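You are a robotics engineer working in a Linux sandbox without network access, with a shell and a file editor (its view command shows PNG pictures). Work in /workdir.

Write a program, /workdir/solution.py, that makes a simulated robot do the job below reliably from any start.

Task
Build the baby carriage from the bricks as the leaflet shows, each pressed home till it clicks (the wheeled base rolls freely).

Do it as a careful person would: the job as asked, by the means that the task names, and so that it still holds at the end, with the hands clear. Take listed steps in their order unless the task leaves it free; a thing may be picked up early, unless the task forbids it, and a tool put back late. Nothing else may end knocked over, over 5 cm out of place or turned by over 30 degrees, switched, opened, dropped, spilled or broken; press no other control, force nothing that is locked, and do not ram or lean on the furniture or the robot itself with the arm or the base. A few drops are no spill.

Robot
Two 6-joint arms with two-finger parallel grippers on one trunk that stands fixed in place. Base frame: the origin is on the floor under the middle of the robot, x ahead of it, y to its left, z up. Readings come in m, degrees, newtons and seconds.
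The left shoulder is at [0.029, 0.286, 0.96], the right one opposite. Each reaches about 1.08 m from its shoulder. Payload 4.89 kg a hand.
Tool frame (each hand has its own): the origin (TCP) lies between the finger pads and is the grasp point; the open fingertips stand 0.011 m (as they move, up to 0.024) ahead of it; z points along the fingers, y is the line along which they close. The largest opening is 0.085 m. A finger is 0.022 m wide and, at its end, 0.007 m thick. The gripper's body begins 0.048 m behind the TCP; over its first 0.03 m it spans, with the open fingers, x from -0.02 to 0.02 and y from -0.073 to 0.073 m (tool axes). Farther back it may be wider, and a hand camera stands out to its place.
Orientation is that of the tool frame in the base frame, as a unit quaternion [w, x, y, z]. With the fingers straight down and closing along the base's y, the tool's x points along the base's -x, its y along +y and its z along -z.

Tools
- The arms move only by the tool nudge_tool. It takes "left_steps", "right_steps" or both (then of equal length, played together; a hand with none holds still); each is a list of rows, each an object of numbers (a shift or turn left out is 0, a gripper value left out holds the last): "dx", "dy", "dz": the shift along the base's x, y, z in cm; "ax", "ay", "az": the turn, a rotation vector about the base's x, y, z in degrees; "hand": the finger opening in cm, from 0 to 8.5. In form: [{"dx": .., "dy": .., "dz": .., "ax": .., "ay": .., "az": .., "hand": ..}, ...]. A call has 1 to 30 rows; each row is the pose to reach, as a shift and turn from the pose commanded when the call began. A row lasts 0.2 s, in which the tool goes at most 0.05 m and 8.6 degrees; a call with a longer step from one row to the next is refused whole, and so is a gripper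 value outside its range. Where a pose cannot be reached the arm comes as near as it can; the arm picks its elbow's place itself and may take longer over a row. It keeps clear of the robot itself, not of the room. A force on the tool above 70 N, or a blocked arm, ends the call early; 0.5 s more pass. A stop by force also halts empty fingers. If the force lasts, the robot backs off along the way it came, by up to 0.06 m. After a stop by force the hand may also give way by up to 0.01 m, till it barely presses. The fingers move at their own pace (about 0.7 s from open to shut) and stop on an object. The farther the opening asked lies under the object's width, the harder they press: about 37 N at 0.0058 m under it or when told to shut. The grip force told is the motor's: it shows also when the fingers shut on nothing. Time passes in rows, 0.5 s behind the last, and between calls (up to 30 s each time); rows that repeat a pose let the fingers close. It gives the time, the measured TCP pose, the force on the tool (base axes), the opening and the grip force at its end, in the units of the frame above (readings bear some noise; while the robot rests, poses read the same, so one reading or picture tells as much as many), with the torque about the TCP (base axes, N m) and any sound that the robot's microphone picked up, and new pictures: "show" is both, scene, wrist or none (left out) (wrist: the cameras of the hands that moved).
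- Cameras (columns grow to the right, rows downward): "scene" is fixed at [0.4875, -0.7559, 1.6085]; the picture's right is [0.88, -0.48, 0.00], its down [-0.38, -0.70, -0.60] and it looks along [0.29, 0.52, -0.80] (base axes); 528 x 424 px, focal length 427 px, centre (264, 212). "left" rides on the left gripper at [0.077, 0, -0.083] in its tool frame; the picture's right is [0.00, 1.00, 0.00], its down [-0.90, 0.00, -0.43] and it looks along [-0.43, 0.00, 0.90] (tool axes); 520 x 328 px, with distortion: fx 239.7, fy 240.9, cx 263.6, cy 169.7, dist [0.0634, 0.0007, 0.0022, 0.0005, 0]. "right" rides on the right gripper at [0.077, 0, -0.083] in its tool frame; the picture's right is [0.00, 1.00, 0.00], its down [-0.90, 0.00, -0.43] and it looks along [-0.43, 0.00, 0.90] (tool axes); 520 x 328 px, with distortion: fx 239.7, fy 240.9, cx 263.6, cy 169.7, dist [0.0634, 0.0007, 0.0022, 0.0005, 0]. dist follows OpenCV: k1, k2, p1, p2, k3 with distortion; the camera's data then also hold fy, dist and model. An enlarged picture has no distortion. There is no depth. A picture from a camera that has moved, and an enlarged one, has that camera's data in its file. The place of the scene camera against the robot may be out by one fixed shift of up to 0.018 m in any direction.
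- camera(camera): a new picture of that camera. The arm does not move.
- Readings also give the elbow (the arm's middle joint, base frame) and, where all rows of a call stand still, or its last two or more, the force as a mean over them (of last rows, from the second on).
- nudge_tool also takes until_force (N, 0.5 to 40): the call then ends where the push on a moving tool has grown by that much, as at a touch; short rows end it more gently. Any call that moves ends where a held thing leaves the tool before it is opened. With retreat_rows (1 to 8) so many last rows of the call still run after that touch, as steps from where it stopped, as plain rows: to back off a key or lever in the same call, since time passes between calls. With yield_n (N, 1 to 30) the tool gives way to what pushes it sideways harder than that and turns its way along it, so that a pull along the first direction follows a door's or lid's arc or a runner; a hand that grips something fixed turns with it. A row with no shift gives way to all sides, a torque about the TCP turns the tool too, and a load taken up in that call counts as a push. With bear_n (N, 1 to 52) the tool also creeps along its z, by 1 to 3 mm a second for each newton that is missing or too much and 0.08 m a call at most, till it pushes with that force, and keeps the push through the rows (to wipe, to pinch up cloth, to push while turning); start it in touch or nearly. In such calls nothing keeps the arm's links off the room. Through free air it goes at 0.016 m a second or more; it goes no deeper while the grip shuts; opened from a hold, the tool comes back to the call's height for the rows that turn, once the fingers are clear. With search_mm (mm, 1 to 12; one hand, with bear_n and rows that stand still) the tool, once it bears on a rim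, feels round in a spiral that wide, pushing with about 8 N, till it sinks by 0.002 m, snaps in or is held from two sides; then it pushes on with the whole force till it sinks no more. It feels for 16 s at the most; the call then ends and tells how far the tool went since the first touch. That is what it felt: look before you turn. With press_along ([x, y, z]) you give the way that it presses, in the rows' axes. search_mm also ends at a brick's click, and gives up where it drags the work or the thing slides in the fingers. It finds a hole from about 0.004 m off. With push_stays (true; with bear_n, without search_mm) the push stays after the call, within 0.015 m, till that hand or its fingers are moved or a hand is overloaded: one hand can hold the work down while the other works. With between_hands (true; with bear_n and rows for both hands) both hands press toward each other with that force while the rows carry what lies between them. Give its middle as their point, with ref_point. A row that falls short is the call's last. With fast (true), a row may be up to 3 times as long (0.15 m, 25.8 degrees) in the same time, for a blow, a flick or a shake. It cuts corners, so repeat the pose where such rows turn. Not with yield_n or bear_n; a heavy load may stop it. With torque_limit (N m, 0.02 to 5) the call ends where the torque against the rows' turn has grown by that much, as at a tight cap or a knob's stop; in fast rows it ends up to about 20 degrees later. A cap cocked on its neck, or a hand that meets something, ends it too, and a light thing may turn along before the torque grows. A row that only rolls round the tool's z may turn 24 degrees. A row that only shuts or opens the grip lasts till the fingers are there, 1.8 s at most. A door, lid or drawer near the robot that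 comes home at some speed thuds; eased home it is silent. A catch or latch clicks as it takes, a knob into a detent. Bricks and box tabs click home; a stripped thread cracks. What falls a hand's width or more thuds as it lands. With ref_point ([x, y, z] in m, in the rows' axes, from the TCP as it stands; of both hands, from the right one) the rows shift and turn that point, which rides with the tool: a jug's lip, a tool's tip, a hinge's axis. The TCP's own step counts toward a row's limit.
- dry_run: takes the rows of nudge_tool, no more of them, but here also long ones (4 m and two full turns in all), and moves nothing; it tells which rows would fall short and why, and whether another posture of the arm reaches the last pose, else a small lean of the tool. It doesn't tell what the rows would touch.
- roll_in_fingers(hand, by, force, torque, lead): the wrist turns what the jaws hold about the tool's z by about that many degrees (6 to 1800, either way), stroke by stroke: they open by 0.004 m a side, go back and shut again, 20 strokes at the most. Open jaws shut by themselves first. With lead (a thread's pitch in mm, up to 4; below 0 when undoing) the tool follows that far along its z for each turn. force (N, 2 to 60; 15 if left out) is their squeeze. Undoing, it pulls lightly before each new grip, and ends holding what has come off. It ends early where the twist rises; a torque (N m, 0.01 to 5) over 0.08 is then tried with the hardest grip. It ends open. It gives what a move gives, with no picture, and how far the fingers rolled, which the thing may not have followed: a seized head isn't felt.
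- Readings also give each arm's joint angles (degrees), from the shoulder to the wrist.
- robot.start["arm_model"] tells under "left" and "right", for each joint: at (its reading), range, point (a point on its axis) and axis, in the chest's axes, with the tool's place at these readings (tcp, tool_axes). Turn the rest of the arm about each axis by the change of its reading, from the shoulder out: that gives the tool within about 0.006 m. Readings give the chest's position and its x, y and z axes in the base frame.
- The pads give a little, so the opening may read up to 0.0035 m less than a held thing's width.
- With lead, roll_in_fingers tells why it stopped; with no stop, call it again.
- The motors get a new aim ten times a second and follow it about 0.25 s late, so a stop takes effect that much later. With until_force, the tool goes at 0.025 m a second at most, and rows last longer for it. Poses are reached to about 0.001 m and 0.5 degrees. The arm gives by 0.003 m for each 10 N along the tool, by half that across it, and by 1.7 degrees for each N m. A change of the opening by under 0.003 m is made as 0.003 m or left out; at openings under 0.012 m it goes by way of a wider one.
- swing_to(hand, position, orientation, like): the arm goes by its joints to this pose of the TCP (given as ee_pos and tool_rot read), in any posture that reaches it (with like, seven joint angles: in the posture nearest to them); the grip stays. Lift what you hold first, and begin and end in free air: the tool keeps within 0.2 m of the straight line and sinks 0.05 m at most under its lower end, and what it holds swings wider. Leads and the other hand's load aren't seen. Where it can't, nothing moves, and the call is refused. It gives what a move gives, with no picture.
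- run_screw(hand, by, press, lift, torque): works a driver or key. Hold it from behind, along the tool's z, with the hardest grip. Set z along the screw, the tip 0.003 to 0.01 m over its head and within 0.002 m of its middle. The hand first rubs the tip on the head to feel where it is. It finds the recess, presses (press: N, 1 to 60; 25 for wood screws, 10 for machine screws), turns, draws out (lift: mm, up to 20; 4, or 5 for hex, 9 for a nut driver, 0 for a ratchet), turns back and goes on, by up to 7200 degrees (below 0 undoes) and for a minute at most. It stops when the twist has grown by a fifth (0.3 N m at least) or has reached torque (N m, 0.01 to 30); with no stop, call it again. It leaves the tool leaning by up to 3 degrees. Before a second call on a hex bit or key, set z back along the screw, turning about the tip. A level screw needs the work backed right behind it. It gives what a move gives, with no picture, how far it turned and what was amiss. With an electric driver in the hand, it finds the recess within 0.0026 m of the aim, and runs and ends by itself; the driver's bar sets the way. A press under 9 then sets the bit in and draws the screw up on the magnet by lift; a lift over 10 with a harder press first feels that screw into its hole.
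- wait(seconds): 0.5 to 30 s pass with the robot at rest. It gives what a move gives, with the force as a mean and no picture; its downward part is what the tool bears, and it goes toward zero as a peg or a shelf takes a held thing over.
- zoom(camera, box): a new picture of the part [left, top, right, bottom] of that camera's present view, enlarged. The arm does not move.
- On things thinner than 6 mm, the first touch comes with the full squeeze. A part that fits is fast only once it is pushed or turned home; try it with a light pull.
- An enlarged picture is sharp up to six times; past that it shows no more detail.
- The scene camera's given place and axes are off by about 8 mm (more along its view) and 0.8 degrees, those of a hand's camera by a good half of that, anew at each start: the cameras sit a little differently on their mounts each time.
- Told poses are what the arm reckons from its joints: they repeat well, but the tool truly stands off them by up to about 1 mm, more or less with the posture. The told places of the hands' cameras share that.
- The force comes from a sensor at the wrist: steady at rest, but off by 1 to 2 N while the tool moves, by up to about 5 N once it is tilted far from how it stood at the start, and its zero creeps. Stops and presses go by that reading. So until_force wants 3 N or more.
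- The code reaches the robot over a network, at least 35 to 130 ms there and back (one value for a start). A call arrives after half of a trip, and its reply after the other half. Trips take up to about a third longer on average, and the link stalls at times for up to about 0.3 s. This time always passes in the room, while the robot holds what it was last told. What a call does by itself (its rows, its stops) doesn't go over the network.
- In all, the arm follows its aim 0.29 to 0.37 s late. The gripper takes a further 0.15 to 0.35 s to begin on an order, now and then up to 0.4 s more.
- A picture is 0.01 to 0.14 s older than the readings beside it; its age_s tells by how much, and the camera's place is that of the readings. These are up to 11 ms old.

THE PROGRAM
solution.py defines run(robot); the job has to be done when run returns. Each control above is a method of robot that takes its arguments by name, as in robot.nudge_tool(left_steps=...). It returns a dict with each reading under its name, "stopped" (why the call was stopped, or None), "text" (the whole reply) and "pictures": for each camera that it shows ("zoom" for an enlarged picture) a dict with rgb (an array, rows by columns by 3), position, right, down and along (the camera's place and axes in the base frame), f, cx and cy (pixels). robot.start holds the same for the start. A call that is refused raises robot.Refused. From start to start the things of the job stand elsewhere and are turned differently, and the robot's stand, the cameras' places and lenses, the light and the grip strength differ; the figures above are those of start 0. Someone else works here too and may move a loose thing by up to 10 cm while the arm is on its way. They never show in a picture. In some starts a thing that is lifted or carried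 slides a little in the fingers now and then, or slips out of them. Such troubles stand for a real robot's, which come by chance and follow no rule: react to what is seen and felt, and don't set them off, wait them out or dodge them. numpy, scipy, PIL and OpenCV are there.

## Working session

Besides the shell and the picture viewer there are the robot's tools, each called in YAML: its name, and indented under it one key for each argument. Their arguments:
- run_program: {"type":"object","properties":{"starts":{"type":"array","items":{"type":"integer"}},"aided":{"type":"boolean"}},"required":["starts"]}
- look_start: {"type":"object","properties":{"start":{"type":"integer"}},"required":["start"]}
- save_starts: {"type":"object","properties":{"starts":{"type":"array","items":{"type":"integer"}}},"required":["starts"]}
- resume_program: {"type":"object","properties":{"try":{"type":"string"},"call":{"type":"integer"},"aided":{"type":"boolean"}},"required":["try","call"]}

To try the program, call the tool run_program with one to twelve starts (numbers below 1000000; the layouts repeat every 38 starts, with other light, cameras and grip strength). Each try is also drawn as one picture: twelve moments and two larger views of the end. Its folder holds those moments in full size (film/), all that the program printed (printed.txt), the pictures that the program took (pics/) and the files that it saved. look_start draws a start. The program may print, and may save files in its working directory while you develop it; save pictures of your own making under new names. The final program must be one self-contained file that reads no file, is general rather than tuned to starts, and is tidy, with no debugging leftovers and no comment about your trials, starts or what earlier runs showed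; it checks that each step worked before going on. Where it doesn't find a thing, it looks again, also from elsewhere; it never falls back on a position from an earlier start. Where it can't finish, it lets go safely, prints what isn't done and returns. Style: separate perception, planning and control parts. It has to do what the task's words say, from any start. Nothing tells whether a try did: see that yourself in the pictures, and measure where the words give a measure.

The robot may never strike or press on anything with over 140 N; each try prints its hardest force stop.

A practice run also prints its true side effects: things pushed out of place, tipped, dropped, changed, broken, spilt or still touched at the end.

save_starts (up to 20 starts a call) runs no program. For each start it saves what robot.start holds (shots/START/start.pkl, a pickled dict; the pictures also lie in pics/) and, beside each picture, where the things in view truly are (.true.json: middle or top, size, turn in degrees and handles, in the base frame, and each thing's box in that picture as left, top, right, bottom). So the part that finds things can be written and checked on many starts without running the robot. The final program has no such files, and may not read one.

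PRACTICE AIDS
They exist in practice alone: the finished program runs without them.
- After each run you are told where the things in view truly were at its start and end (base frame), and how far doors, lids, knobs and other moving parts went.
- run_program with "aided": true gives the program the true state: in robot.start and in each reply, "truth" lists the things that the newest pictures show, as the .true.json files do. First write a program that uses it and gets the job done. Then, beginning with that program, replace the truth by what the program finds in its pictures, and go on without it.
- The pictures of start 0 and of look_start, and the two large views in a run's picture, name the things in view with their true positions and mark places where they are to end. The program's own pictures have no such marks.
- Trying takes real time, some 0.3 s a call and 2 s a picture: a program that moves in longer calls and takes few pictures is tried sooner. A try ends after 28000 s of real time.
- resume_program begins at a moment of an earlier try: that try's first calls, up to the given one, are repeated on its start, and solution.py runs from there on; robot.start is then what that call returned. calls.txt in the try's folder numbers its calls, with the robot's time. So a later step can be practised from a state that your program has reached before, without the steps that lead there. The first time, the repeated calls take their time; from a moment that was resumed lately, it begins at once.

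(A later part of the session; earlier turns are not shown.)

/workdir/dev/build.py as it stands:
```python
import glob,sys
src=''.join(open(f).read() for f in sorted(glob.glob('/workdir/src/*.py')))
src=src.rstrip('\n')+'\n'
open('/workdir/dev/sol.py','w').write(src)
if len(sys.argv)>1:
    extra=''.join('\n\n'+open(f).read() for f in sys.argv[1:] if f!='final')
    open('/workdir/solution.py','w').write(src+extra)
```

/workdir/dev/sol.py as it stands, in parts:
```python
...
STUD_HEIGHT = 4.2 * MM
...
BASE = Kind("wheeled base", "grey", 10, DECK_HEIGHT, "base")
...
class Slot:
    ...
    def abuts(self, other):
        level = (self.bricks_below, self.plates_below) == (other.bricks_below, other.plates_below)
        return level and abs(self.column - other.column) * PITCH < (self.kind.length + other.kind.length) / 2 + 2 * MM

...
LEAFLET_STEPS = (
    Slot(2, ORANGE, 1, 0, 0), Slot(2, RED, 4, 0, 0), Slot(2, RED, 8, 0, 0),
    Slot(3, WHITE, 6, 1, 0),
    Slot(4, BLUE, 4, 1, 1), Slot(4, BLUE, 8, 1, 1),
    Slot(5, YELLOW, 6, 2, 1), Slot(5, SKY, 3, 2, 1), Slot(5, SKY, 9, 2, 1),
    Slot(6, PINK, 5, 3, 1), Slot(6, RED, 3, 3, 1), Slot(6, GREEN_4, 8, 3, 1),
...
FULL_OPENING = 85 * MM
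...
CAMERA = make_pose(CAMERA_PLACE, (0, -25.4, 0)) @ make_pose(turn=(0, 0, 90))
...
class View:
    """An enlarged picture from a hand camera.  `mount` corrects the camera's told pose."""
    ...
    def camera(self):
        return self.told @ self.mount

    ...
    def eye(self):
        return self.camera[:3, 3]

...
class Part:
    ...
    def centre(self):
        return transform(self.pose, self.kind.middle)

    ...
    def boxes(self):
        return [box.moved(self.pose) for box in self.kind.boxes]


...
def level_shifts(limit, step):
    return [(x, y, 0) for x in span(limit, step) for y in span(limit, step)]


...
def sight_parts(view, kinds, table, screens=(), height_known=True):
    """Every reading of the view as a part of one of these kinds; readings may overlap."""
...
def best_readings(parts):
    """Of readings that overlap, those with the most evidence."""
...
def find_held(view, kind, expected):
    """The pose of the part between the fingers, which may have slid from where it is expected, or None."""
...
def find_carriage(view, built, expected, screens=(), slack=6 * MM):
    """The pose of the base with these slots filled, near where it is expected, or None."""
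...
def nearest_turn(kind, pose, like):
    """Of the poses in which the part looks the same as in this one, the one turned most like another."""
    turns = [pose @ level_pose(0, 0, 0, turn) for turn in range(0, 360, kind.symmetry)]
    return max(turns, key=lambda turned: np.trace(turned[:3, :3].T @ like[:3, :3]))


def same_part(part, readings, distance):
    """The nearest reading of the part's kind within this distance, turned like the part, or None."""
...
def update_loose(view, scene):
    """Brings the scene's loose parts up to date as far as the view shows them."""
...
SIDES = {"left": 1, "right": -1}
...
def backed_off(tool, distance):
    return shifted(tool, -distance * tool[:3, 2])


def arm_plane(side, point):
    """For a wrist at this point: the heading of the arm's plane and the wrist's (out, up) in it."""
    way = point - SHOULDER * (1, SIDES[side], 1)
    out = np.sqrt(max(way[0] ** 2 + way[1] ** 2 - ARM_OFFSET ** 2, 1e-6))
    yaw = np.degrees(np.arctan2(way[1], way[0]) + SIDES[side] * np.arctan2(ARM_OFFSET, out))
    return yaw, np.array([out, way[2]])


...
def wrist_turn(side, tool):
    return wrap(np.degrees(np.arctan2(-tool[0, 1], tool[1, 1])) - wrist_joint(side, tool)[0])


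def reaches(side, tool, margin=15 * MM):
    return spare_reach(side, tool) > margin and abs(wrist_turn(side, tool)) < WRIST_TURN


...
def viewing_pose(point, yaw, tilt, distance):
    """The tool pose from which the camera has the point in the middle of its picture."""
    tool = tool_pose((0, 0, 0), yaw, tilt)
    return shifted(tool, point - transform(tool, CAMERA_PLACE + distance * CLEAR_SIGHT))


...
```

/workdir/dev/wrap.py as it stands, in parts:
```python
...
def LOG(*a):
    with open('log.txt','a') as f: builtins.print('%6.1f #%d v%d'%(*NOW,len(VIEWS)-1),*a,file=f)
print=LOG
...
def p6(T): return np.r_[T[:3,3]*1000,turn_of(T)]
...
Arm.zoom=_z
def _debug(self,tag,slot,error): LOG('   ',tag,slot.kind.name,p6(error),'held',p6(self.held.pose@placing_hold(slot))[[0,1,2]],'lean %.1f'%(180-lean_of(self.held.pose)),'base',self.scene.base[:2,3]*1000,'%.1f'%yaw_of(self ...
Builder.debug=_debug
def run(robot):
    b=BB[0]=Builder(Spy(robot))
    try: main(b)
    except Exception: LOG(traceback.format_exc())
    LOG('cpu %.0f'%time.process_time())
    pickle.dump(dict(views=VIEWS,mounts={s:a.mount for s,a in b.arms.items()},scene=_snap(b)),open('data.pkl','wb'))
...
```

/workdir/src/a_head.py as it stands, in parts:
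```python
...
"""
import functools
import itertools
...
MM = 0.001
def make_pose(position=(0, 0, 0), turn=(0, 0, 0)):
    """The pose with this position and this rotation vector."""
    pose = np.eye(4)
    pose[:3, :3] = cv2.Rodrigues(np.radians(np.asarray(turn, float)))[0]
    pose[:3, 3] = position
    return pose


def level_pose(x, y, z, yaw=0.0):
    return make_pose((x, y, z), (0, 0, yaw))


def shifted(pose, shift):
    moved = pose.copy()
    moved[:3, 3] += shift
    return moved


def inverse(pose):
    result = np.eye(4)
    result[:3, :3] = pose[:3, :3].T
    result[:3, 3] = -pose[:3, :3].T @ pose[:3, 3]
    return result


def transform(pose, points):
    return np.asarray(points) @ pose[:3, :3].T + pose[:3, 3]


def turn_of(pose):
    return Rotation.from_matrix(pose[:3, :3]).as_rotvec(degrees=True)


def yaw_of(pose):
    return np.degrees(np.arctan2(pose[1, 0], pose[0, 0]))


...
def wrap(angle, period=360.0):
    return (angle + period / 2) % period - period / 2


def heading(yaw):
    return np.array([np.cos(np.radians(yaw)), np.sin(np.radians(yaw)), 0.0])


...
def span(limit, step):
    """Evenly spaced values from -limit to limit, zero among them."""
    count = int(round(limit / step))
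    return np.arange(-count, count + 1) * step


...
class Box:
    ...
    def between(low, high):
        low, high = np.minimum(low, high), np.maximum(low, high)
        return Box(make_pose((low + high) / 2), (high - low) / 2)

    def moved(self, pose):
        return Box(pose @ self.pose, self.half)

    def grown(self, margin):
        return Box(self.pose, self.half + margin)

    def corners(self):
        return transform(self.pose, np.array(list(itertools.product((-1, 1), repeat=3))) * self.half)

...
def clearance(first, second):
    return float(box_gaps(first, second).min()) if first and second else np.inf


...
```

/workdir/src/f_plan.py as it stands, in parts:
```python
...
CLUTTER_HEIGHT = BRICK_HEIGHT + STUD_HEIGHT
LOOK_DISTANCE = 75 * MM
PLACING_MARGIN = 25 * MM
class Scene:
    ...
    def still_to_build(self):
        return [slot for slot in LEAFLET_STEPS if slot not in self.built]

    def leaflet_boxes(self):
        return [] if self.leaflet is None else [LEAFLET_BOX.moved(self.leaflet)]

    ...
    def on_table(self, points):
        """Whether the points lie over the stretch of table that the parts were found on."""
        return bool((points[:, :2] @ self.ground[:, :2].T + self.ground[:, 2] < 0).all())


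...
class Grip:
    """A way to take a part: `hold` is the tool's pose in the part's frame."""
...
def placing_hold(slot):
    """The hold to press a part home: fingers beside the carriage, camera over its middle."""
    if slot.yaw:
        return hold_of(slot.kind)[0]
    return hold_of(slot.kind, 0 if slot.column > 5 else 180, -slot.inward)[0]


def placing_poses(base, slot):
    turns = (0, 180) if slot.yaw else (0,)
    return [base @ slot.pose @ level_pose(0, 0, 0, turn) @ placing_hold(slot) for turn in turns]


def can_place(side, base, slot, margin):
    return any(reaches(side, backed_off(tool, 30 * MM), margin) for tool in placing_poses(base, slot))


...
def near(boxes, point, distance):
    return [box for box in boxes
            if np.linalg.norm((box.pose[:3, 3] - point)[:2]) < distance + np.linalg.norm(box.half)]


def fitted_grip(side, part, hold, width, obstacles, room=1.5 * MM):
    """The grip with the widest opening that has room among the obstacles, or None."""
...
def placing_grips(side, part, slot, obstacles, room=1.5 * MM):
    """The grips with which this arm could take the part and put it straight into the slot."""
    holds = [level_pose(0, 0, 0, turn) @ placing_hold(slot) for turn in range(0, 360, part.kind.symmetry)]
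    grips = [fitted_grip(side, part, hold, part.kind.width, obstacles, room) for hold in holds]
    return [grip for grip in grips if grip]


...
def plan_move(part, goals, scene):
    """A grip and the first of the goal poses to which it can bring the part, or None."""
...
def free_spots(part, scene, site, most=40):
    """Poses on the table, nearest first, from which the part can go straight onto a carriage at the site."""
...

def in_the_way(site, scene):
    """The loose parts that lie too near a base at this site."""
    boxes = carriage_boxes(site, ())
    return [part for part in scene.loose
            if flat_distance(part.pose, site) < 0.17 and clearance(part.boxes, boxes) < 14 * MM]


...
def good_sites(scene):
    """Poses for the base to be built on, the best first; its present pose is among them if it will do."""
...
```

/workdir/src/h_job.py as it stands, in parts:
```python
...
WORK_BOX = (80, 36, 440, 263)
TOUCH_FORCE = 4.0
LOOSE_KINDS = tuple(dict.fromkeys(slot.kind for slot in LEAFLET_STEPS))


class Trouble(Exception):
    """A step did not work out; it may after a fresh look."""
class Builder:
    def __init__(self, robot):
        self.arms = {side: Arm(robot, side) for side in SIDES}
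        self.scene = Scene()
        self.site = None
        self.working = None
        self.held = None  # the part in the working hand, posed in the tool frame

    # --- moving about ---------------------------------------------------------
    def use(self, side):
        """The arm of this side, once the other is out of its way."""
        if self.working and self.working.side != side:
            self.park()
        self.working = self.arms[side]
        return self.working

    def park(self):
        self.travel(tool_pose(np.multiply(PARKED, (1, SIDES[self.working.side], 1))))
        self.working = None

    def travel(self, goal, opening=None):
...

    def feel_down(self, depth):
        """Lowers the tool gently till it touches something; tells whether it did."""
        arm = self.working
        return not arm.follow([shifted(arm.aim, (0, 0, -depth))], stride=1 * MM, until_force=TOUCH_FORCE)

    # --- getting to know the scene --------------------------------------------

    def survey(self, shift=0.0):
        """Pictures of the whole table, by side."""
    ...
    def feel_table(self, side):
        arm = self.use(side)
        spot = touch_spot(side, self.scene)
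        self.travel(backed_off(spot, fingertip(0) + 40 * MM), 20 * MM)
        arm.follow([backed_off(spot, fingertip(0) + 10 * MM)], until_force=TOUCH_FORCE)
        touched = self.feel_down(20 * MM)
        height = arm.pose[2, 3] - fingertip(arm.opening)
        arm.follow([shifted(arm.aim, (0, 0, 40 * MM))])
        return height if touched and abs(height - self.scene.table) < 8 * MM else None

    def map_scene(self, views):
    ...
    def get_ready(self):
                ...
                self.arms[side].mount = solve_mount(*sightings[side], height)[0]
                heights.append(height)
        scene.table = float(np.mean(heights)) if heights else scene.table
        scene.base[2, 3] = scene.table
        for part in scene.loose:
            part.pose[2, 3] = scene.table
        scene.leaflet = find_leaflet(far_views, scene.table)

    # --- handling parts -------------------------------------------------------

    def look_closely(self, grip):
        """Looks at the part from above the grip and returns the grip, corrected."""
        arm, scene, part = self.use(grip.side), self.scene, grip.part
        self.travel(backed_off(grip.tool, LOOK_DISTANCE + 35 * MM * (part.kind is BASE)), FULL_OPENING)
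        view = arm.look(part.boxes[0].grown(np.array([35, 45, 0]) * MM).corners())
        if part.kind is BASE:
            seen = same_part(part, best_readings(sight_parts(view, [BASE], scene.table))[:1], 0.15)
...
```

```bash
cd /workdir; cat > src/g_arm.py <<'E'


# =============================================================================
# Control: one arm
# =============================================================================

ROWS_PER_CALL = 22
STRIDE = 30 * MM


class Arm:
    """One arm with its hand and camera.  `aim` is the commanded pose, `pose` the measured one."""

    def __init__(self, robot, side):
        self.robot, self.side = robot, side
        self.lens = robot.start["pictures"][side]
        self.mount = np.eye(4)
        self.clicks = 0
        self._read(robot.start)
        self.aim = self.pose

    def _read(self, reply):
        w, x, y, z = reply[self.side + "_tool_rot"]
        self.pose = make_pose(reply[self.side + "_ee_pos"], Rotation.from_quat((x, y, z, w)).as_rotvec(degrees=True))
        self.opening = reply[self.side + "_gripper_width"]
        self.force = np.array(reply[self.side + "_contact_force"])
        self.stopped = reply["stopped"]
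        self.clicks += "click" in str(reply.get("heard"))

    def _row(self, pose, opening):
        values = np.r_[100 * (pose[:3, 3] - self.aim[:3, 3]), turn_of(pose @ inverse(self.aim))]
        row = dict(zip(("dx", "dy", "dz", "ax", "ay", "az"), values.tolist()))
        return row if opening is None else {**row, "hand": 100 * float(opening)}

    def _aim_after(self, rows):
        """The pose that the robot holds as commanded once it has played these rows, or some of them."""
        def off(pose):
            return np.linalg.norm(pose[:3, 3] - self.pose[:3, 3])

        if not self.stopped:
            return self.pose if off(rows[-1]) > 2 * MM and np.linalg.norm(self.force) < 2.5 else rows[-1]
        if "row's line" not in self.stopped:
            return self.pose
        return min((pose for start, end in zip([self.aim] + rows, rows)
                    for pose in between(self.side, start, end, 0.2 * MM)), key=off)

    def play(self, poses, opening=None, **options):
        """Runs through these poses, one a row.  Tells whether it got to the end."""
        for first in range(0, len(poses), ROWS_PER_CALL):
            batch = poses[first:first + ROWS_PER_CALL]
            rows = [self._row(pose, opening) for pose in batch]
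            self._read(self.robot.nudge_tool(**{self.side + "_steps": rows}, **options))
            self.aim = self._aim_after(batch)
            if self.stopped:
                return False
        return True

    def follow(self, waypoints, opening=None, stride=STRIDE, **options):
        """Goes straight from waypoint to waypoint, pausing at each so as not to cut the corner."""
        poses = [self.aim]
        for goal in waypoints:
            if not np.allclose(goal, poses[-1], atol=1e-5):
                poses += between(self.side, poses[-1], goal, stride) + [goal, goal]
        return self.play(poses[1:-2] or poses, opening, **options)

    def rise(self, height, **options):
        return self.follow([shifted(self.aim, (0, 0, height))], **options)

    def sink(self, depth, force, stride=1 * MM):
        """Lowers the tool till it pushes with this force; tells whether it came to that."""
        return not self.rise(-depth, stride=stride, until_force=force)

    def set_fingers(self, opening):
        for _ in range(2):
            self.play([self.aim], opening)
            if abs(self.opening - opening) < 1.5 * MM:
                return

    def zoom(self, box):
        reply = self.robot.zoom(camera=self.side, box=[int(edge) for edge in box])
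        return View(reply["pictures"]["zoom"], self.pose, self.opening, self.mount)

    def look(self, points, least_width=130):
        """An enlarged picture that takes in these points."""
        local = transform(inverse(self.pose @ CAMERA), points)
        pixels = (self.lens["cx"], self.lens["cy"]) + self.lens["f"] * local[:, :2] / np.maximum(local[:, 2:], 0.02)
        size = np.array(self.lens["rgb"].shape[1::-1])
        low, high = np.clip(pixels.min(0), 0, size), np.clip(pixels.max(0), 0, size)
        half = size / 2 * min(1.0, max(((high - low) / size).max(), least_width / size[0]))
        middle = np.clip((low + high) / 2, half, size - half)
        return self.zoom(np.r_[middle - half, middle + half])
E
python3 - <<'E'
p='/workdir/src/h_job.py'; s=open(p).read()
head=s[:s.index('    # --- handling parts')]
head=head.replace('''    def feel_down(self, depth):
        """Lowers the tool gently till it touches something; tells whether it did."""
        arm = self.working
        return not arm.follow([shifted(arm.aim, (0, 0, -depth))], stride=1 * MM, until_force=TOUCH_FORCE)

''','')
head=head.replace("touched = self.feel_down(20 * MM)","touched = arm.sink(20 * MM, TOUCH_FORCE)").replace("arm.follow([shifted(arm.aim, (0, 0, 40 * MM))])","arm.rise(40 * MM)")
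head=head.replace("        self.held = None  # the part in the working hand, posed in the tool frame\n","        self.held = None  # the part in the working hand, posed in the tool frame\n")
head=head.replace('TOUCH_FORCE = 4.0\n','TOUCH_FORCE = 4.0\nPRESS_FORCES = (24.0, 30.0, 36.0, 36.0)\nSURVEY_SHIFTS = (0.0, -0.1, 0.1)\nATTEMPTS = 8\n')
tail='''    def look_around(self):
        """Looks down from well above the working hand's place and notes what lies about there."""
        arm, scene = self.working, self.scene
        point = np.r_[arm.aim[:2, 3], scene.table]
        self.travel(overview_pose(arm.side, point), FULL_OPENING)
        update_loose(arm.look(point + np.array(level_shifts(0.13, 0.13))), scene)

    def take_stock(self):
        """Looks over the table from one place after another till everything is accounted for."""
        for shift in SURVEY_SHIFTS:
            if not self.scene.missing():
                return
            print("looking for:", ", ".join(kind.name for kind in self.scene.missing()))
            self.map_scene(self.survey(shift))

    # --- handling parts -------------------------------------------------------

    def look_closely(self, grip):
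        """Looks at the part from above the grip and returns the grip, corrected."""
        arm, scene, part = self.use(grip.side), self.scene, grip.part
        self.travel(backed_off(grip.tool, LOOK_DISTANCE + 35 * MM * (part.kind is BASE)), FULL_OPENING)
        view = arm.look(part.boxes[0].grown(np.array([35, 45, 0]) * MM).corners())
        if part.kind is BASE:
            seen = same_part(part, best_readings(sight_parts(view, [BASE], scene.table))[:1], 12 * MM)
            scene.base = seen and seen.pose
        update_loose(view, scene)
        if part.kind is not BASE:
            seen = same_part(part, scene.loose, 12 * MM)
        if seen is None or seen is part:
            raise Trouble(f"the {part.kind.name} is not where it was")
        grip = fitted_grip(grip.side, seen, grip.hold, grip.width, scene.obstacles(without=seen), room=0.5 * MM)
        if grip is None:
            raise Trouble(f"no room to take the {part.kind.name}")
        return grip

    def take(self, grip):
        arm, kind = self.working, grip.part.kind
        arm.follow([backed_off(grip.tool, 35 * MM)], grip.opening)
        arm.set_fingers(grip.opening)
        arrived = arm.follow([grip.tool], until_force=TOUCH_FORCE + 2)
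        if arrived:
            arm.set_fingers(0)
        self.scene.forget(grip.part)
        if not arrived or abs(arm.opening - grip.width) > 1.5 * MM:
            arm.set_fingers(grip.opening)
            arm.follow([backed_off(arm.aim, 40 * MM)])
            raise Trouble(f"the fingers did not close on the {kind.name}")
        self.held = Part(kind, inverse(arm.pose) @ grip.part.pose)
        self.held.pose[1, 3] -= self.held.centre[1]
        if not arm.rise(40 * MM):
            raise Trouble(arm.stopped)

    def check_held(self, view):
        pose = find_held(view, self.held.kind, view.tool @ self.held.pose)
        if pose is None:
            raise Trouble(f"the {self.held.kind.name} is not in the fingers as it should be")
        self.held.pose = inverse(view.tool) @ pose

    def let_go(self):
        arm = self.working
        arm.set_fingers(min(arm.opening + 10 * MM, FULL_OPENING))
        self.held = None
        arm.rise(35 * MM)

    def put_down(self, goal):
        arm, kind = self.working, self.held.kind
        self.travel(shifted(goal @ inverse(self.held.pose), (0, 0, 35 * MM)))
        with contextlib.suppress(Trouble):
            self.check_held(arm.zoom(WORK_BOX))
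        if not arm.follow([shifted(goal @ inverse(self.held.pose), (0, 0, 4 * MM))], until_force=TOUCH_FORCE + 2):
            arm.rise(30 * MM)
            raise Trouble(f"the {kind.name} did not get down to the table")
        arm.sink(12 * MM, TOUCH_FORCE)
        self.let_go()
        self.scene.note(Part(kind, goal))

    def free_hand(self):
        """Sets down whatever the working hand still holds."""
        arm, scene = self.working, self.scene
        if self.held and arm.opening < 10 * MM:
            self.held = None
        if self.held:
            part = Part(self.held.kind, arm.pose @ self.held.pose)
            grip = Grip(arm.side, part, inverse(self.held.pose), arm.opening, arm.opening)
            self.put_down(next(resting_places(grip, scene)))

    def move(self, part, goals):
        plan = plan_move(part, goals, self.scene)
        if plan is None:
            raise Trouble(f"no way to move the {part.kind.name}")
        print(f"moving the {part.kind.name}")
        self.take(self.look_closely(plan[0]))
        self.put_down(plan[1])

    def prepare_site(self):
        scene = self.scene
        site = next(good_sites(scene))
        if site is scene.base:
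            return
        while in_the_way(site, scene):
            part = in_the_way(site, scene)[0]
            self.move(part, free_spots(part, scene, site))
        self.move(Part(BASE, scene.base), [site, site @ level_pose(0, 0, 0, 180)])
        if abs(wrap(yaw_of(scene.base) - yaw_of(site))) > 90:
            scene.base = scene.base @ level_pose(0, 0, 0, 180)

    # --- building -------------------------------------------------------------

    def fetch(self, slot):
        scene = self.scene
        for _ in range(4):
            parts = [part for part in scene.loose if part.kind is slot.kind]
            if not parts:
                raise Trouble(f"the {slot.kind.name} is not to be seen")
            sides = [side for side in SIDES if can_place(side, scene.base, slot, PLACING_MARGIN)]
            grips = [grip for part in parts for side in sides
                     for grip in placing_grips(side, part, slot, scene.obstacles(without=part))]
            if grips:
                return self.take(self.look_closely(min(grips, key=grip_cost)))
            self.move(parts[0], free_spots(parts[0], scene, scene.base))
        raise Trouble(f"no way to take the {slot.kind.name}")

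    def sight_work(self, slot, slack):
        """From one picture, the held part's pose and the pose that it has in its slot."""
        arm, scene = self.working, self.scene
        view = arm.zoom(WORK_BOX)
        self.check_held(view)
        held = view.tool @ self.held.pose
        base = find_carriage(view, scene.built, scene.base, slot.kind.wireframe.moved(held).solids, slack)
        if base is None:
            scene.base_in_doubt = True
            raise Trouble("the carriage is not where it was")
        scene.base = level_pose(*base[:2, 3], scene.table, yaw_of(base))
        return held, nearest_turn(slot.kind, base @ slot.pose, held)

    def approach(self, slot):
        """Brings the held part to just over its slot, looking at the bare slot on the way."""
        arm, scene = self.working, self.scene
        aside = 2 * MM * sum(np.sign(slot.column - other.column) for other in scene.built if slot.abuts(other))
        self.travel(approach_pose(arm.side, scene.base, slot))
        held, seat = self.sight_work(slot, 20 * MM)
        tool = shifted(seat, (0, 0, STUD_HEIGHT + 3 * MM) + aside * scene.base[:3, 0]) @ inverse(self.held.pose)
        if not (arm.follow([shifted(tool, (0, 0, arm.aim[2, 3] - tool[2, 3]))])
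                and arm.follow([tool], until_force=TOUCH_FORCE + 1)):
            raise Trouble(f"the {slot.kind.name} met something on its way down")

    def line_up(self, slot):
        """Sets the held part right over its studs, by sight."""
        arm = self.working
        for _ in range(5):
            held, seat = self.sight_work(slot, 4 * MM)
            goal = shifted(seat, (0, 0, STUD_HEIGHT + 1.2 * MM))
            if lined_up(slot.kind, held, goal):
                return
            tool = goal @ inverse(self.held.pose)
            for _ in range(3):
                if not arm.follow([tool], stride=8 * MM):
                    raise Trouble(arm.stopped)
                if lined_up(slot.kind, arm.pose @ self.held.pose, goal):
                    return
                tool = shifted(tool, (goal - arm.pose @ self.held.pose)[:3, 3] / 2)

    def press(self, slot, force):
        """Presses the lined-up part down; tells whether it clicked home."""
        arm = self.working
        clicks, start = arm.clicks, arm.aim
        arm.sink(36 * MM, force, stride=2 * MM)
        if arm.clicks > clicks:
            return True
        arm.follow([shifted(start, (0, 0, 2 * MM))], stride=4 * MM)
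        return False

    def add(self, slot):
        self.fetch(slot)
        self.approach(slot)
        for force in PRESS_FORCES:
            self.line_up(slot)
            if self.press(slot, force):
                self.scene.built.append(slot)
                self.let_go()
                return
        raise Trouble(f"the {slot.kind.name} did not click")

    def recover(self):
        if self.working:
            self.free_hand()
            self.look_around()
        self.take_stock()

    def persist(self, step, *arguments):
        """Does a step; after any trouble it looks again and starts the step anew."""
        for attempt in range(ATTEMPTS):
            try:
                if attempt:
                    self.recover()
                return step(*arguments)
            except Trouble as trouble:
                print("trouble:", trouble)
        raise Trouble("too many tries")

    def build(self):
        self.get_ready()
        self.take_stock()
        self.persist(self.prepare_site)
        for slot in LEAFLET_STEPS:
            self.persist(self.add, slot)
        self.park()
'''
open(p,'w').write(head+tail)
p='/workdir/src/a_head.py'; s=open(p).read()
s=s.replace("import functools","import contextlib\nimport functools"); open(p,'w').write(s)
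p='/workdir/src/f_plan.py'; s=open(p).read()
s=s.replace('''    def leaflet_boxes(self):''','''    def missing(self):
        """The kinds of which the table should hold more than have been found."""
        wanted, found = [slot.kind for slot in self.still_to_build()], [part.kind for part in self.loose]
        short = [kind for kind in dict.fromkeys(wanted) if found.count(kind) < wanted.count(kind)]
        return short + [BASE] * (self.base is None)

    def note(self, part):
        if part.kind is BASE:
            self.base = part.pose
        else:
            self.loose.append(part)

    def forget(self, part):
        if part.kind is BASE:
            self.base = None
        else:
            self.loose.remove(part)

    def leaflet_boxes(self):''')
s=s.replace('''def can_place(''','''def approach_pose(side, base, slot):
    """A tool pose above and short of the slot, from which the camera sees the slot bare."""
    tools = [tool for tool in placing_poses(base, slot) if reaches(side, tool, 0)] or placing_poses(base, slot)
    tool = shifted(min(tools, key=lambda tool: abs(wrist_turn(side, tool))), (0, 0, CLUTTER_HEIGHT + 10 * MM))
    poses = [shifted(tool, -short * tool[:3, 0]) for short in (36 * MM, 18 * MM)]
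    return next((pose for pose in poses if reaches(side, pose)), tool)


def lined_up(kind, pose, goal):
    """Whether a part at this pose would sink onto the studs under the goal."""
    apart = transform(pose, kind.corners) - transform(goal, kind.corners)
    return np.linalg.norm(apart[:, :2], axis=1).max() < 0.7 * MM and np.abs(apart[:, 2]).max() < 1 * MM


def can_place(''')
s=s.replace('''def in_the_way(''','''def resting_places(grip, scene):
    """Poses on the table, nearest first, at which the hand can set down what it holds."""
    part, obstacles = grip.part, scene.obstacles()
    places = itertools.product(np.arange(0.6, 0.95, 0.02), span(0.7, 0.02))
    places = sorted(places, key=lambda place: np.linalg.norm(place - part.centre[:2]))
    for room, (x, y), turn in itertools.product((30 * MM, 10 * MM), places, (0, 45, -45, 90, -90)):
        spot = Part(part.kind, level_pose(x, y, scene.table, yaw_of(part.pose) + turn))
        if (scene.on_table(spot.corners) and clearance(spot.boxes, near(obstacles, spot.centre, 0.15)) > room
                and fitted_grip(grip.side, spot, grip.hold, grip.width, obstacles, room / 3)):
            yield spot.pose


def overview_pose(side, point):
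    """A tool pose with a wide view of the table about this point."""
    yaw = arm_plane(side, point)[0]
    poses = [viewing_pose(point, yaw, tilt, 0.3) for tilt in (0, 10, 20, 30, 40)]
    return next((pose for pose in poses if reaches(side, pose)), poses[-1])


def in_the_way(''')
open(p,'w').write(s)
E
python3 - <<'E'
p='/workdir/dev/wrap.py'; s=open(p).read()
a=s.index('def _debug'); b=s.index('def run(robot)')
s=s[:a]+'''_sw=Builder.sight_work
def _sight(self,slot,slack):
    held,seat=_sw(self,slot,slack); self.dev_seat=seat
    if VERBOSE: LOG('    sight',slot.kind.name,p6(inverse(seat)@held),'held',p6(self.held.pose@placing_hold(slot))[[0,2,4]],'base',self.scene.base[:2,3]*1000,'%.1f'%yaw_of(self.scene.base))
    return held,seat
Builder.sight_work=_sight
_press=Builder.press
def _pr(self,slot,force):
    arm=self.working; e=p6(inverse(self.dev_seat)@arm.pose@self.held.pose); seat=self.dev_seat
    ok=_press(self,slot,force)
    LOG('  press',arm.side[0],slot.kind.name,force,'OK' if ok else 'FAIL',e,'after',p6(inverse(seat)@arm.pose@self.held.pose)[:3],'held',p6(self.held.pose@placing_hold(slot))[[0,2,4]])
    return ok
Builder.press=_pr
VERBOSE=False
'''+s[b:]
s=s.replace("LOG('cpu %.0f'%time.process_time())","LOG('built %d cpu %.0f'%(len(b.scene.built),time.process_time()))")
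open(p,'w').write(s)
E
cat > dev/e9.py <<'E'
VERBOSE=False
_rng=np.random.default_rng(5)
def _add(self,slot):
    self.fetch(slot); self.approach(slot); arm=self.working
    for size in (2.4,1.9,1.5,1.2,0.8,0,0,0):
        self.line_up(slot)
        a=_rng.uniform(0,360)
        d=heading(a)*size*MM
        for o in self.scene.built:
            if slot.abuts(o) and np.sign(slot.column-o.column)*(d@self.scene.base[:3,0])<0: d=-d
        if size: arm.follow([shifted(arm.aim,d)])
        if self.press(slot,26):
            self.scene.built.append(slot); self.let_go(); return
    raise Trouble('no click')
Builder.add=_add
E
python3 dev/build.py dev/wrap.py dev/e9.py
```

```text
(no output)
```

run_program:
  starts: [13]
  aided: true

```text
start 13: the program ran to its end; ended at 1226 s after 892 calls; force stops 0; side effects: none; picture: runs/016_start13/film.png
truly, at the start (base frame, m): grey wheeled base middle [0.873, 0.053, 0.758], turned 76.0 degrees; red two-by-two brick middle [0.865, -0.13, 0.752], turned 121.0 degrees; red two-by-two brick middle [0.694, -0.391, 0.752], turned -164.0 degrees; orange round brick middle [0.683, 0.474, 0.752], turned -85.0 degrees; white two-by-six building plate middle [0.708, -0.134, 0.745], turned -11.0 degrees; blue two-by-four brick middle [0.615, 0.424, 0.752], turned -43.0 degrees; blue two-by-four brick middle [0.741, -0.248, 0.752], turned -42.0 degrees; light blue two-by-two brick middle [0.845, 0.509, 0.752], turned 101.0 degrees; yellow two-by-four brick middle [0.744, 0.19, 0.752], turned -34.0 degrees; light blue two-by-two brick middle [0.622, -0.242, 0.752], turned 72.0 degrees; pink two-by-two building plate middle [0.866, 0.265, 0.745], turned -151.0 degrees; red two-by-two brick middle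 [0.747, 0.264, 0.752], turned 84.0 degrees; light green two-by-four brick middle [0.704, 0.353, 0.752], turned 179.0 degrees; red two-by-two brick middle [0.842, -0.225, 0.752], turned 148.0 degrees; light green two-by-three brick middle [0.885, 0.344, 0.752], turned -45.0 degrees; light green two-by-two sloped brick middle [0.633, -0.411, 0.752], turned -98.0 degrees
truly, at the end (base frame, m): grey wheeled base middle [0.765, -0.006, 0.758], turned 75.0 degrees; red two-by-two brick middle [0.753, -0.053, 0.867], turned -15.0 degrees; red two-by-two brick middle [0.777, 0.04, 0.784], turned -105.0 degrees; orange round brick middle [0.748, -0.068, 0.784], turned 165.0 degrees; white two-by-six building plate middle [0.769, 0.009, 0.797], turned 75.0 degrees; blue two-by-four brick middle [0.777, 0.04, 0.81], turned 75.0 degrees; blue two-by-four brick middle [0.761, -0.022, 0.809], turned -105.0 degrees; light blue two-by-two brick middle [0.781, 0.055, 0.829], turned 76.0 degrees; yellow two-by-four brick middle [0.769, 0.009, 0.829], turned 75.0 degrees; light blue two-by-two brick middle [0.757, -0.038, 0.829], turned -15.0 degrees; pink two-by-two building plate middle [0.765, -0.007, 0.842], turned 75.0 degrees; red two-by-two brick middle [0.761, -0.022, 0.784], turned -15.0 degrees; light green two-by-four brick middle [0.777, 0.04, 0.848], turned -105.0 degrees; red two-by-two brick middle [0.757, -0.038, 0.848], turned 75.0 degrees; light green two-by-three brick middle [0.772, 0.016, 0.867], turned 75.0 degrees; light green two-by-two sloped brick middle [0.782, 0.055, 0.867], turned 76.0 degrees
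```

```bash
cd /workdir; cut -c1-190 runs/016_start13/log.txt
```

```text
  99.2 #57 v25 moving the wheeled base
 156.9 #90 v30   press l orange round brick 26 FAIL [ 1.48 -1.99  4.89  0.38 -0.24  0.09] after [ 1.24 -2.4   8.31] held [-5.8   0.85  0.07]
 162.3 #94 v31   press l orange round brick 26 OK [ 1.15 -1.68  5.91  0.35 -0.06 -0.11] after [ 1.16 -1.95 -1.63] held [-6.68 -0.48  1.55]
 189.3 #113 v34   press l red 2x2 brick 26 FAIL [-1.63 -0.94  5.47 -0.15 -0.15  0.25] after [-2.08 -1.16  7.18] held [-0.73 -0.63 -0.36]
 194.8 #118 v35   press l red 2x2 brick 26 FAIL [-0.28  1.77  4.93  0.22 -0.17  0.23] after [-0.69  2.19  7.23] held [-0.93 -0.58 -0.06]
 200.4 #123 v36   press l red 2x2 brick 26 FAIL [ 1.54  1.15  4.9   0.28 -0.17  0.26] after [1.12 0.91 6.81] held [-1.04 -0.64 -0.62]
 206.0 #128 v37   press l red 2x2 brick 26 FAIL [-0.96  0.94  5.05  0.27 -0.21  0.28] after [-1.63  0.64  7.16] held [-0.54 -0.71 -1.11]
 211.1 #132 v38   press l red 2x2 brick 26 OK [-0.04 -0.09  5.39 -0.06 -0.24  0.  ] after [ 0.01 -0.72 -0.21] held [-0.52 -1.08 -1.81]
 246.3 #154 v41   press r red 2x2 brick 26 FAIL [-2.07 -0.91  5.2  -0.22  0.36  0.12] after [-2.15 -1.34  7.2 ] held [-5.36 -0.5   0.17]
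 253.1 #160 v42   press r red 2x2 brick 26 FAIL [-1.47 -0.99  4.75 -0.13  0.65  0.09] after [-1.52 -0.61  7.34] held [-5.68 -0.6   0.31]
 258.2 #164 v43   press r red 2x2 brick 26 OK [-0.57 -0.59  5.35 -0.42  0.38  0.15] after [-0.63 -2.1  -0.61] held [-5.85 -0.83  0.2 ]
 260.7 #166 v43 moving the white 2x6 plate
 322.6 #200 v48   press r white 2x6 plate 26 FAIL [ 2.13 -0.34  6.32 -0.06 -0.04 -0.16] after [ 1.59 -0.13  6.63] held [-1.18 -1.74 -1.01]
 329.2 #206 v49   press r white 2x6 plate 26 FAIL [-2.07 -0.11  4.76  0.17  0.02 -0.06] after [-1.95 -0.03  7.06] held [-1.26 -3.42 -1.07]
 336.7 #213 v50   press r white 2x6 plate 26 FAIL [ 0.02 -1.45  5.42 -0.01  0.13 -0.11] after [-0.27 -1.78  7.12] held [-1.46 -3.47 -1.29]
 350.4 #229 v54   press r white 2x6 plate 26 FAIL [-0.51  1.13  4.7  -0.18  0.12 -0.1 ] after [0.3  1.59 7.09] held [-1.72 -3.46 -0.95]
 356.2 #234 v55   press r white 2x6 plate 26 FAIL [ 0.58  1.8   5.2  -0.08  0.   -0.24] after [0.09 0.94 7.01] held [-2.13 -3.84 -1.1 ]
 362.8 #240 v57   press r white 2x6 plate 26 OK [ 0.14 -0.1   5.05 -0.17  0.36 -0.06] after [-2.02 -0.15  0.07] held [-2.1  -3.57 -1.63]
 393.4 #263 v61   press r blue 2x4 brick 26 FAIL [ 0.77  0.94  4.62 -0.2   0.2   0.1 ] after [1.14 1.86 6.72] held [ 0.73 -1.58  0.08]
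 400.1 #269 v62   press r blue 2x4 brick 26 FAIL [-0.69  1.65  5.24 -0.2   0.25  0.05] after [-0.3   1.47  7.05] held [ 0.8  -3.31 -0.  ]
 407.6 #276 v63   press r blue 2x4 brick 26 FAIL [-1.55  0.4   5.56 -0.1   0.27  0.09] after [-1.48  0.45  7.26] held [ 0.76 -3.54 -0.02]
 414.4 #282 v64   press r blue 2x4 brick 26 FAIL [ 0.34 -0.69  4.67 -0.39  0.15 -0.23] after [ 0.77 -0.82  7.07] held [ 0.66 -3.13  0.08]
 422.1 #289 v65   press r blue 2x4 brick 26 FAIL [-1.15  0.79  5.35  0.    0.01 -0.19] after [-0.98  0.83  7.14] held [ 0.5  -3.18  0.14]
 426.3 #292 v66   press r blue 2x4 brick 26 OK [-0.15 -0.51  4.94  0.01  0.17 -0.22] after [ 1.54 -0.31 -0.55] held [ 0.68 -3.43 -0.17]
 458.7 #314 v69   press l blue 2x4 brick 26 FAIL [-0.95 -2.23  5.3   0.2  -0.47  0.01] after [-0.69 -1.97  6.62] held [-9.57  2.29 -0.27]
 464.2 #319 v70   press l blue 2x4 brick 26 FAIL [-0.54  1.71  4.8   0.15 -0.35 -0.05] after [-0.55  1.57  6.81] held [-9.6   2.03 -0.24]
 469.7 #324 v71   press l blue 2x4 brick 26 FAIL [-1.02  0.17  4.96  0.13 -0.3   0.04] after [-1.45 -0.15  6.76] held [-9.38  1.8  -0.5 ]
 476.5 #330 v72   press l blue 2x4 brick 26 FAIL [-0.56 -0.2   5.51  0.35 -0.36  0.2 ] after [-0.86 -1.01  6.71] held [-9.14  1.69 -0.66]
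 482.4 #335 v73   press l blue 2x4 brick 26 OK [-0.36 -0.63  5.74  0.24 -0.21  0.06] after [ 0.03  0.72 -0.05] held [-8.75  1.04 -0.84]
 484.8 #337 v73 trouble: the yellow 2x4 brick is not to be seen
 488.4 #339 v74 looking for: yellow 2x4 brick
 546.7 #379 v90   press l yellow 2x4 brick 26 FAIL [ 1.1   2.04  5.76  0.26 -0.13 -0.26] after [0.88 2.25 7.16] held [-0.35 -0.9   0.26]
 553.1 #385 v91   press l yellow 2x4 brick 26 FAIL [ 1.32  1.68  4.8   0.01 -0.34  0.22] after [1.42 1.71 7.2 ] held [-0.5  -0.85  0.04]
 559.4 #391 v92   press l yellow 2x4 brick 26 FAIL [-0.86  1.39  4.74 -0.01 -0.33 -0.16] after [-0.17  1.96  6.83] held [ 0.26 -0.89 -0.28]
 565.0 #396 v93   press l yellow 2x4 brick 26 FAIL [ 1.79 -0.07  4.66  0.15 -0.24 -0.23] after [ 1.17 -0.03  6.07] held [ 0.13 -1.2  -0.65]
 573.9 #405 v95   press l yellow 2x4 brick 26 OK [-0.05  0.81  5.69 -0.02 -0.36 -0.14] after [ 0.64  0.57 -0.21] held [ 0.4  -1.12 -0.85]
 592.4 #416 v96 trouble: stopped in row 16 (left hand): the held thing left the tool; the commanded pose is now the measured one
 624.9 #437 v100   press r light blue 2x2 brick 26 FAIL [-2.81  0.07  4.73 -0.16 -0.07  0.45] after [-2.32 -0.51  7.33] held [-0.15 -1.57  0.21]
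 630.8 #442 v101   press r light blue 2x2 brick 26 FAIL [ 1.86 -0.01  4.58 -0.22  0.17  0.2 ] after [1.81 0.23 6.77] held [-0.27 -1.69  0.06]
 636.6 #447 v102   press r light blue 2x2 brick 26 FAIL [ 0.03 -1.    4.65 -0.09  0.14  0.04] after [ 0.42 -1.    6.75] held [-0.63 -1.12 -0.11]
 644.4 #454 v103   press r light blue 2x2 brick 26 FAIL [ 0.25 -1.22  5.59 -0.08  0.08  0.22] after [ 0.48 -1.5   7.09] held [-0.85 -1.32 -0.08]
 650.5 #459 v104   press r light blue 2x2 brick 26 FAIL [ 0.87 -0.58  4.45  0.12  0.06  0.01] after [ 0.55 -0.45  6.16] held [-0.69 -1.32 -0.51]
 656.7 #464 v105   press r light blue 2x2 brick 26 OK [-0.47  0.11  5.66 -0.02  0.06  0.41] after [ 0.19  0.55 -0.74] held [-0.27 -2.23 -0.44]
 686.8 #484 v108   press l light blue 2x2 brick 26 FAIL [ 1.53 -1.17  5.9   0.41  0.02  0.13] after [ 1.04 -0.55  5.99] held [ 0.22  0.69 -0.09]
 694.1 #491 v109   press l light blue 2x2 brick 26 FAIL [ 1.44 -0.68  5.47 -0.01 -0.04  0.07] after [ 2.11 -0.09  7.07] held [ 0.03  0.45 -0.09]
 700.8 #497 v110   press l light blue 2x2 brick 26 FAIL [ 0.09  1.86  4.53  0.42 -0.06  0.08] after [-0.25  2.    6.82] held [-0.09  0.68 -0.5 ]
 708.3 #505 v112   press l light blue 2x2 brick 26 FAIL [0.87 1.06 4.91 0.47 0.42 0.33] after [1.89 1.14 7.1 ] held [ 0.34 -0.05 -0.4 ]
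 716.2 #513 v114   press l light blue 2x2 brick 26 OK [ 0.27  0.47  4.96  0.1  -0.26  0.3 ] after [-0.6  -0.24  0.24] held [ 0.46 -0.16 -0.38]
 747.2 #535 v117   press l pink 2x2 plate 26 FAIL [-1.54 -1.48  5.51  0.17  0.04  0.36] after [-1.68 -1.8   7.61] held [-1.94  0.62  0.19]
 758.2 #547 v120   press l pink 2x2 plate 26 FAIL [ 1.51  1.53  5.37  0.13 -0.24  0.37] after [1.74 1.07 6.57] held [-1.83 -2.03  0.33]
 765.0 #553 v121   press l pink 2x2 plate 26 FAIL [ 0.99 -1.35  4.98  0.14 -0.18  0.23] after [ 0.78 -1.81  7.17] held [-1.94 -2.24 -0.55]
 771.0 #558 v122   press l pink 2x2 plate 26 OK [ 0.22 -0.5   5.21  0.44  0.02 -0.16] after [ 1.08 -0.01 -0.69] held [-1.89 -2.3   0.62]
 802.7 #579 v125   press r red 2x2 brick 26 FAIL [ 0.26 -2.02  5.38  0.08  0.11  0.44] after [ 0.34 -2.14  7.18] held [ 0.23 -1.79  0.47]
 810.4 #586 v126   press r red 2x2 brick 26 FAIL [-1.51 -0.79  5.12  0.05  0.2   0.18] after [-2.27 -0.71  7.12] held [ 0.3  -2.13  0.4 ]
 817.2 #592 v127   press r red 2x2 brick 26 FAIL [ 1.58 -0.06  5.23  0.24  0.11  0.06] after [ 1.5  -0.18  7.93] held [ 0.39 -2.11  0.32]
 825.3 #600 v129   press r red 2x2 brick 26 FAIL [-0.76 -1.66  5.42 -0.11  0.39  0.04] after [-1.04 -1.59  7.12] held [ 0.51 -2.17 -0.23]
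 832.2 #606 v130   press r red 2x2 brick 26 OK [-0.1  -0.25  5.38  0.29  0.03  0.04] after [ 0.05  0.47 -0.92] held [ 0.4  -2.96 -0.18]
 863.9 #627 v133   press l green 2x4 brick 26 FAIL [ 0.72  2.13  4.93  0.44 -0.19 -0.08] after [1.53 2.01 7.04] held [-0.93 -0.16  0.09]
 870.4 #633 v134   press l green 2x4 brick 26 FAIL [-0.06  1.94  5.45  0.33 -0.4  -0.04] after [0.47 2.16 7.03] held [-0.9  -0.33  0.01]
 877.0 #639 v135   press l green 2x4 brick 26 FAIL [ 0.27  1.61  4.68  0.08 -0.2   0.13] after [0.18 1.28 7.97] held [-0.94 -0.23  0.03]
 882.5 #644 v136   press l green 2x4 brick 26 FAIL [-0.59  1.7   5.38  0.15 -0.26 -0.2 ] after [-0.56  1.21  6.88] held [-0.87 -0.14 -0.22]
 888.2 #649 v137   press l green 2x4 brick 26 OK [ 0.08 -0.35  5.19  0.29 -0.22 -0.19] after [ 0.43 -0.81  0.52] held [-1.08 -0.74  0.19]
 905.7 #660 v138 trouble: stopped in row 8 (left hand): the held thing left the tool; the commanded pose is now the measured one
 932.3 #679 v142   press l green 2x3 brick 26 FAIL [-2.23 -0.01  5.76  0.31  0.34  0.18] after [-2.06 -0.1   6.96] held [-0.57  0.3  -0.04]
 937.8 #684 v143   press l green 2x3 brick 26 FAIL [ 1.6  -0.01  4.69 -0.08 -0.1   0.18] after [2.35 0.59 6.88] held [-0.22  0.19 -0.21]
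 944.5 #690 v144   press l green 2x3 brick 26 FAIL [ 1.4  -0.42  5.13  0.14  0.23  0.05] after [ 1.   -0.42  7.73] held [ 0.14 -0.58  0.38]
 950.4 #695 v145   press l green 2x3 brick 26 FAIL [ 1.78 -0.3   5.09  0.11 -0.06  0.16] after [ 1.13 -0.6   6.59] held [ 1.15 -1.1  -0.72]
 956.5 #700 v146   press l green 2x3 brick 26 OK [-0.07 -0.52  4.9   0.07  0.19  0.11] after [1.18 0.1  0.  ] held [ 1.52 -1.52 -0.94]
 995.0 #723 v149   press r green 2x2 slope 26 FAIL [ 2.3   1.04  4.71 -0.03 -0.02  0.22] after [2.62 0.63 7.11] held [-0.79  2.59  0.85]
1002.1 #729 v150   press r green 2x2 slope 26 FAIL [ 2.   -1.39  5.45 -0.04 -0.18  0.07] after [ 1.68 -0.94  7.35] held [-0.25  1.95  1.95]
1009.1 #735 v151   press r green 2x2 slope 26 FAIL [ 1.06 -1.19  5.11  0.08 -0.05 -0.  ] after [ 1.39 -0.88  6.81] held [-1.71  2.58  2.84]
1017.2 #742 v152   press r green 2x2 slope 26 FAIL [ 1.34  0.02  4.9  -0.26  0.02 -0.28] after [1.5  0.19 7.3 ] held [-1.96  1.98 10.09]
1023.4 #747 v153   press r green 2x2 slope 26 FAIL [ 1.37 -0.51  4.67  0.05  0.03  0.04] after [ 1.23 -0.85  6.73] held [-4.82  1.19 10.76]
1029.6 #752 v154   press r green 2x2 slope 26 OK [ 0.28  0.36  5.3  -0.03 -0.02 -0.09] after [ 0.24 -0.28  0.66] held [-3.48 -0.79 11.36]
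1058.4 #772 v157   press r red 2x2 brick 26 FAIL [ 2.29  1.44  4.89 -0.08  0.3  -0.03] after [1.64 1.16 7.09] held [-7.14 -1.59  0.01]
1065.1 #778 v158   press r red 2x2 brick 26 FAIL [-2.56 -0.05  5.04  0.12 -0.17  0.03] after [-2.47  0.17  6.94] held [-7.39 -2.28 -0.35]
1072.8 #785 v159   press r red 2x2 brick 26 FAIL [-0.61 -1.21  5.67 -0.06 -0.31 -0.2 ] after [-0.96 -1.88  7.05] held [-7.65 -2.36  0.66]
1078.5 #790 v160   press r red 2x2 brick 26 FAIL [ 0.84  0.89  5.05 -0.14 -0.37 -0.28] after [0.45 1.29 6.53] held [-7.48 -2.59  0.78]
1084.2 #795 v161   press r red 2x2 brick 26 FAIL [-0.84 -0.23  4.84  0.18  0.03 -0.26] after [-1.36 -0.27  6.84] held [-7.33 -2.51 -1.07]
1089.3 #799 v162   press r red 2x2 brick 26 OK [ 0.27  0.36  5.26  0.04 -0.    0.04] after [-1.18  0.37 -0.86] held [-7.78 -2.35  1.24]
1124.5 #820 v165   press l green 2x3 slope 26 FAIL [-1.79  1.35  5.21 -0.07 -0.11  0.25] after [-2.4   1.06  6.31] held [-1.1   0.38 -0.3 ]
1130.4 #825 v166   press l green 2x3 slope 26 FAIL [-0.17 -1.51  4.88 -0.08 -0.15  0.12] after [-0.39 -1.45  6.37] held [-1.56  0.5  -0.38]
1136.1 #830 v167   press l green 2x3 slope 26 FAIL [ 0.27 -1.52  5.07 -0.03 -0.02  0.16] after [-0.17 -1.83  6.47] held [-1.25 -0.2  -0.67]
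1142.2 #835 v168   press l green 2x3 slope 26 FAIL [-0.89 -0.13  4.22  0.25 -0.08  0.25] after [-1.19 -0.26  6.42] held [-1.24  0.14 -0.76]
1148.2 #840 v169   press l green 2x3 slope 26 FAIL [-0.53 -0.26  4.93 -0.16 -0.14  0.07] after [-1.08 -0.58  6.55] held [-1.18 -0.11 -1.04]
1152.7 #843 v170   press l green 2x3 slope 26 OK [ 0.39 -0.31  5.26 -0.2  -0.43 -0.01] after [-0.76 -0.43 -0.76] held [-1.07 -0.18 -1.14]
1187.3 #863 v173   press l black 2x4 brick 26 FAIL [-0.34  2.82  4.58 -0.01 -0.06  0.15] after [0.2  2.69 6.57] held [ 0.02  0.44 -0.2 ]
1193.1 #868 v174   press l black 2x4 brick 26 FAIL [-1.92  1.49  4.65 -0.03  0.07 -0.04] after [-1.8   1.94  6.65] held [ 0.48  0.1  -0.64]
1201.0 #875 v175   press l black 2x4 brick 26 FAIL [ 1.97 -0.38  5.49  0.26 -0.08  0.01] after [ 1.45 -0.84  6.9 ] held [ 0.01  0.12 -0.96]
1208.0 #881 v176   press l black 2x4 brick 26 FAIL [ 0.63  1.01  5.41  0.18 -0.13 -0.02] after [0.49 1.02 7.31] held [ 0.21 -0.34 -1.08]
1214.3 #886 v177   press l black 2x4 brick 26 FAIL [0.87 0.92 5.81 0.18 0.03 0.08] after [0.78 0.56 6.52] held [-0.01 -0.23 -0.98]
1218.7 #889 v178   press l black 2x4 brick 26 OK [ 0.26  0.06  4.77  0.01 -0.04  0.24] after [-0.32  0.67 -0.12] held [-0.01 -0.4  -1.39]
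1225.9 #892 v178 built 17 cpu 95
```

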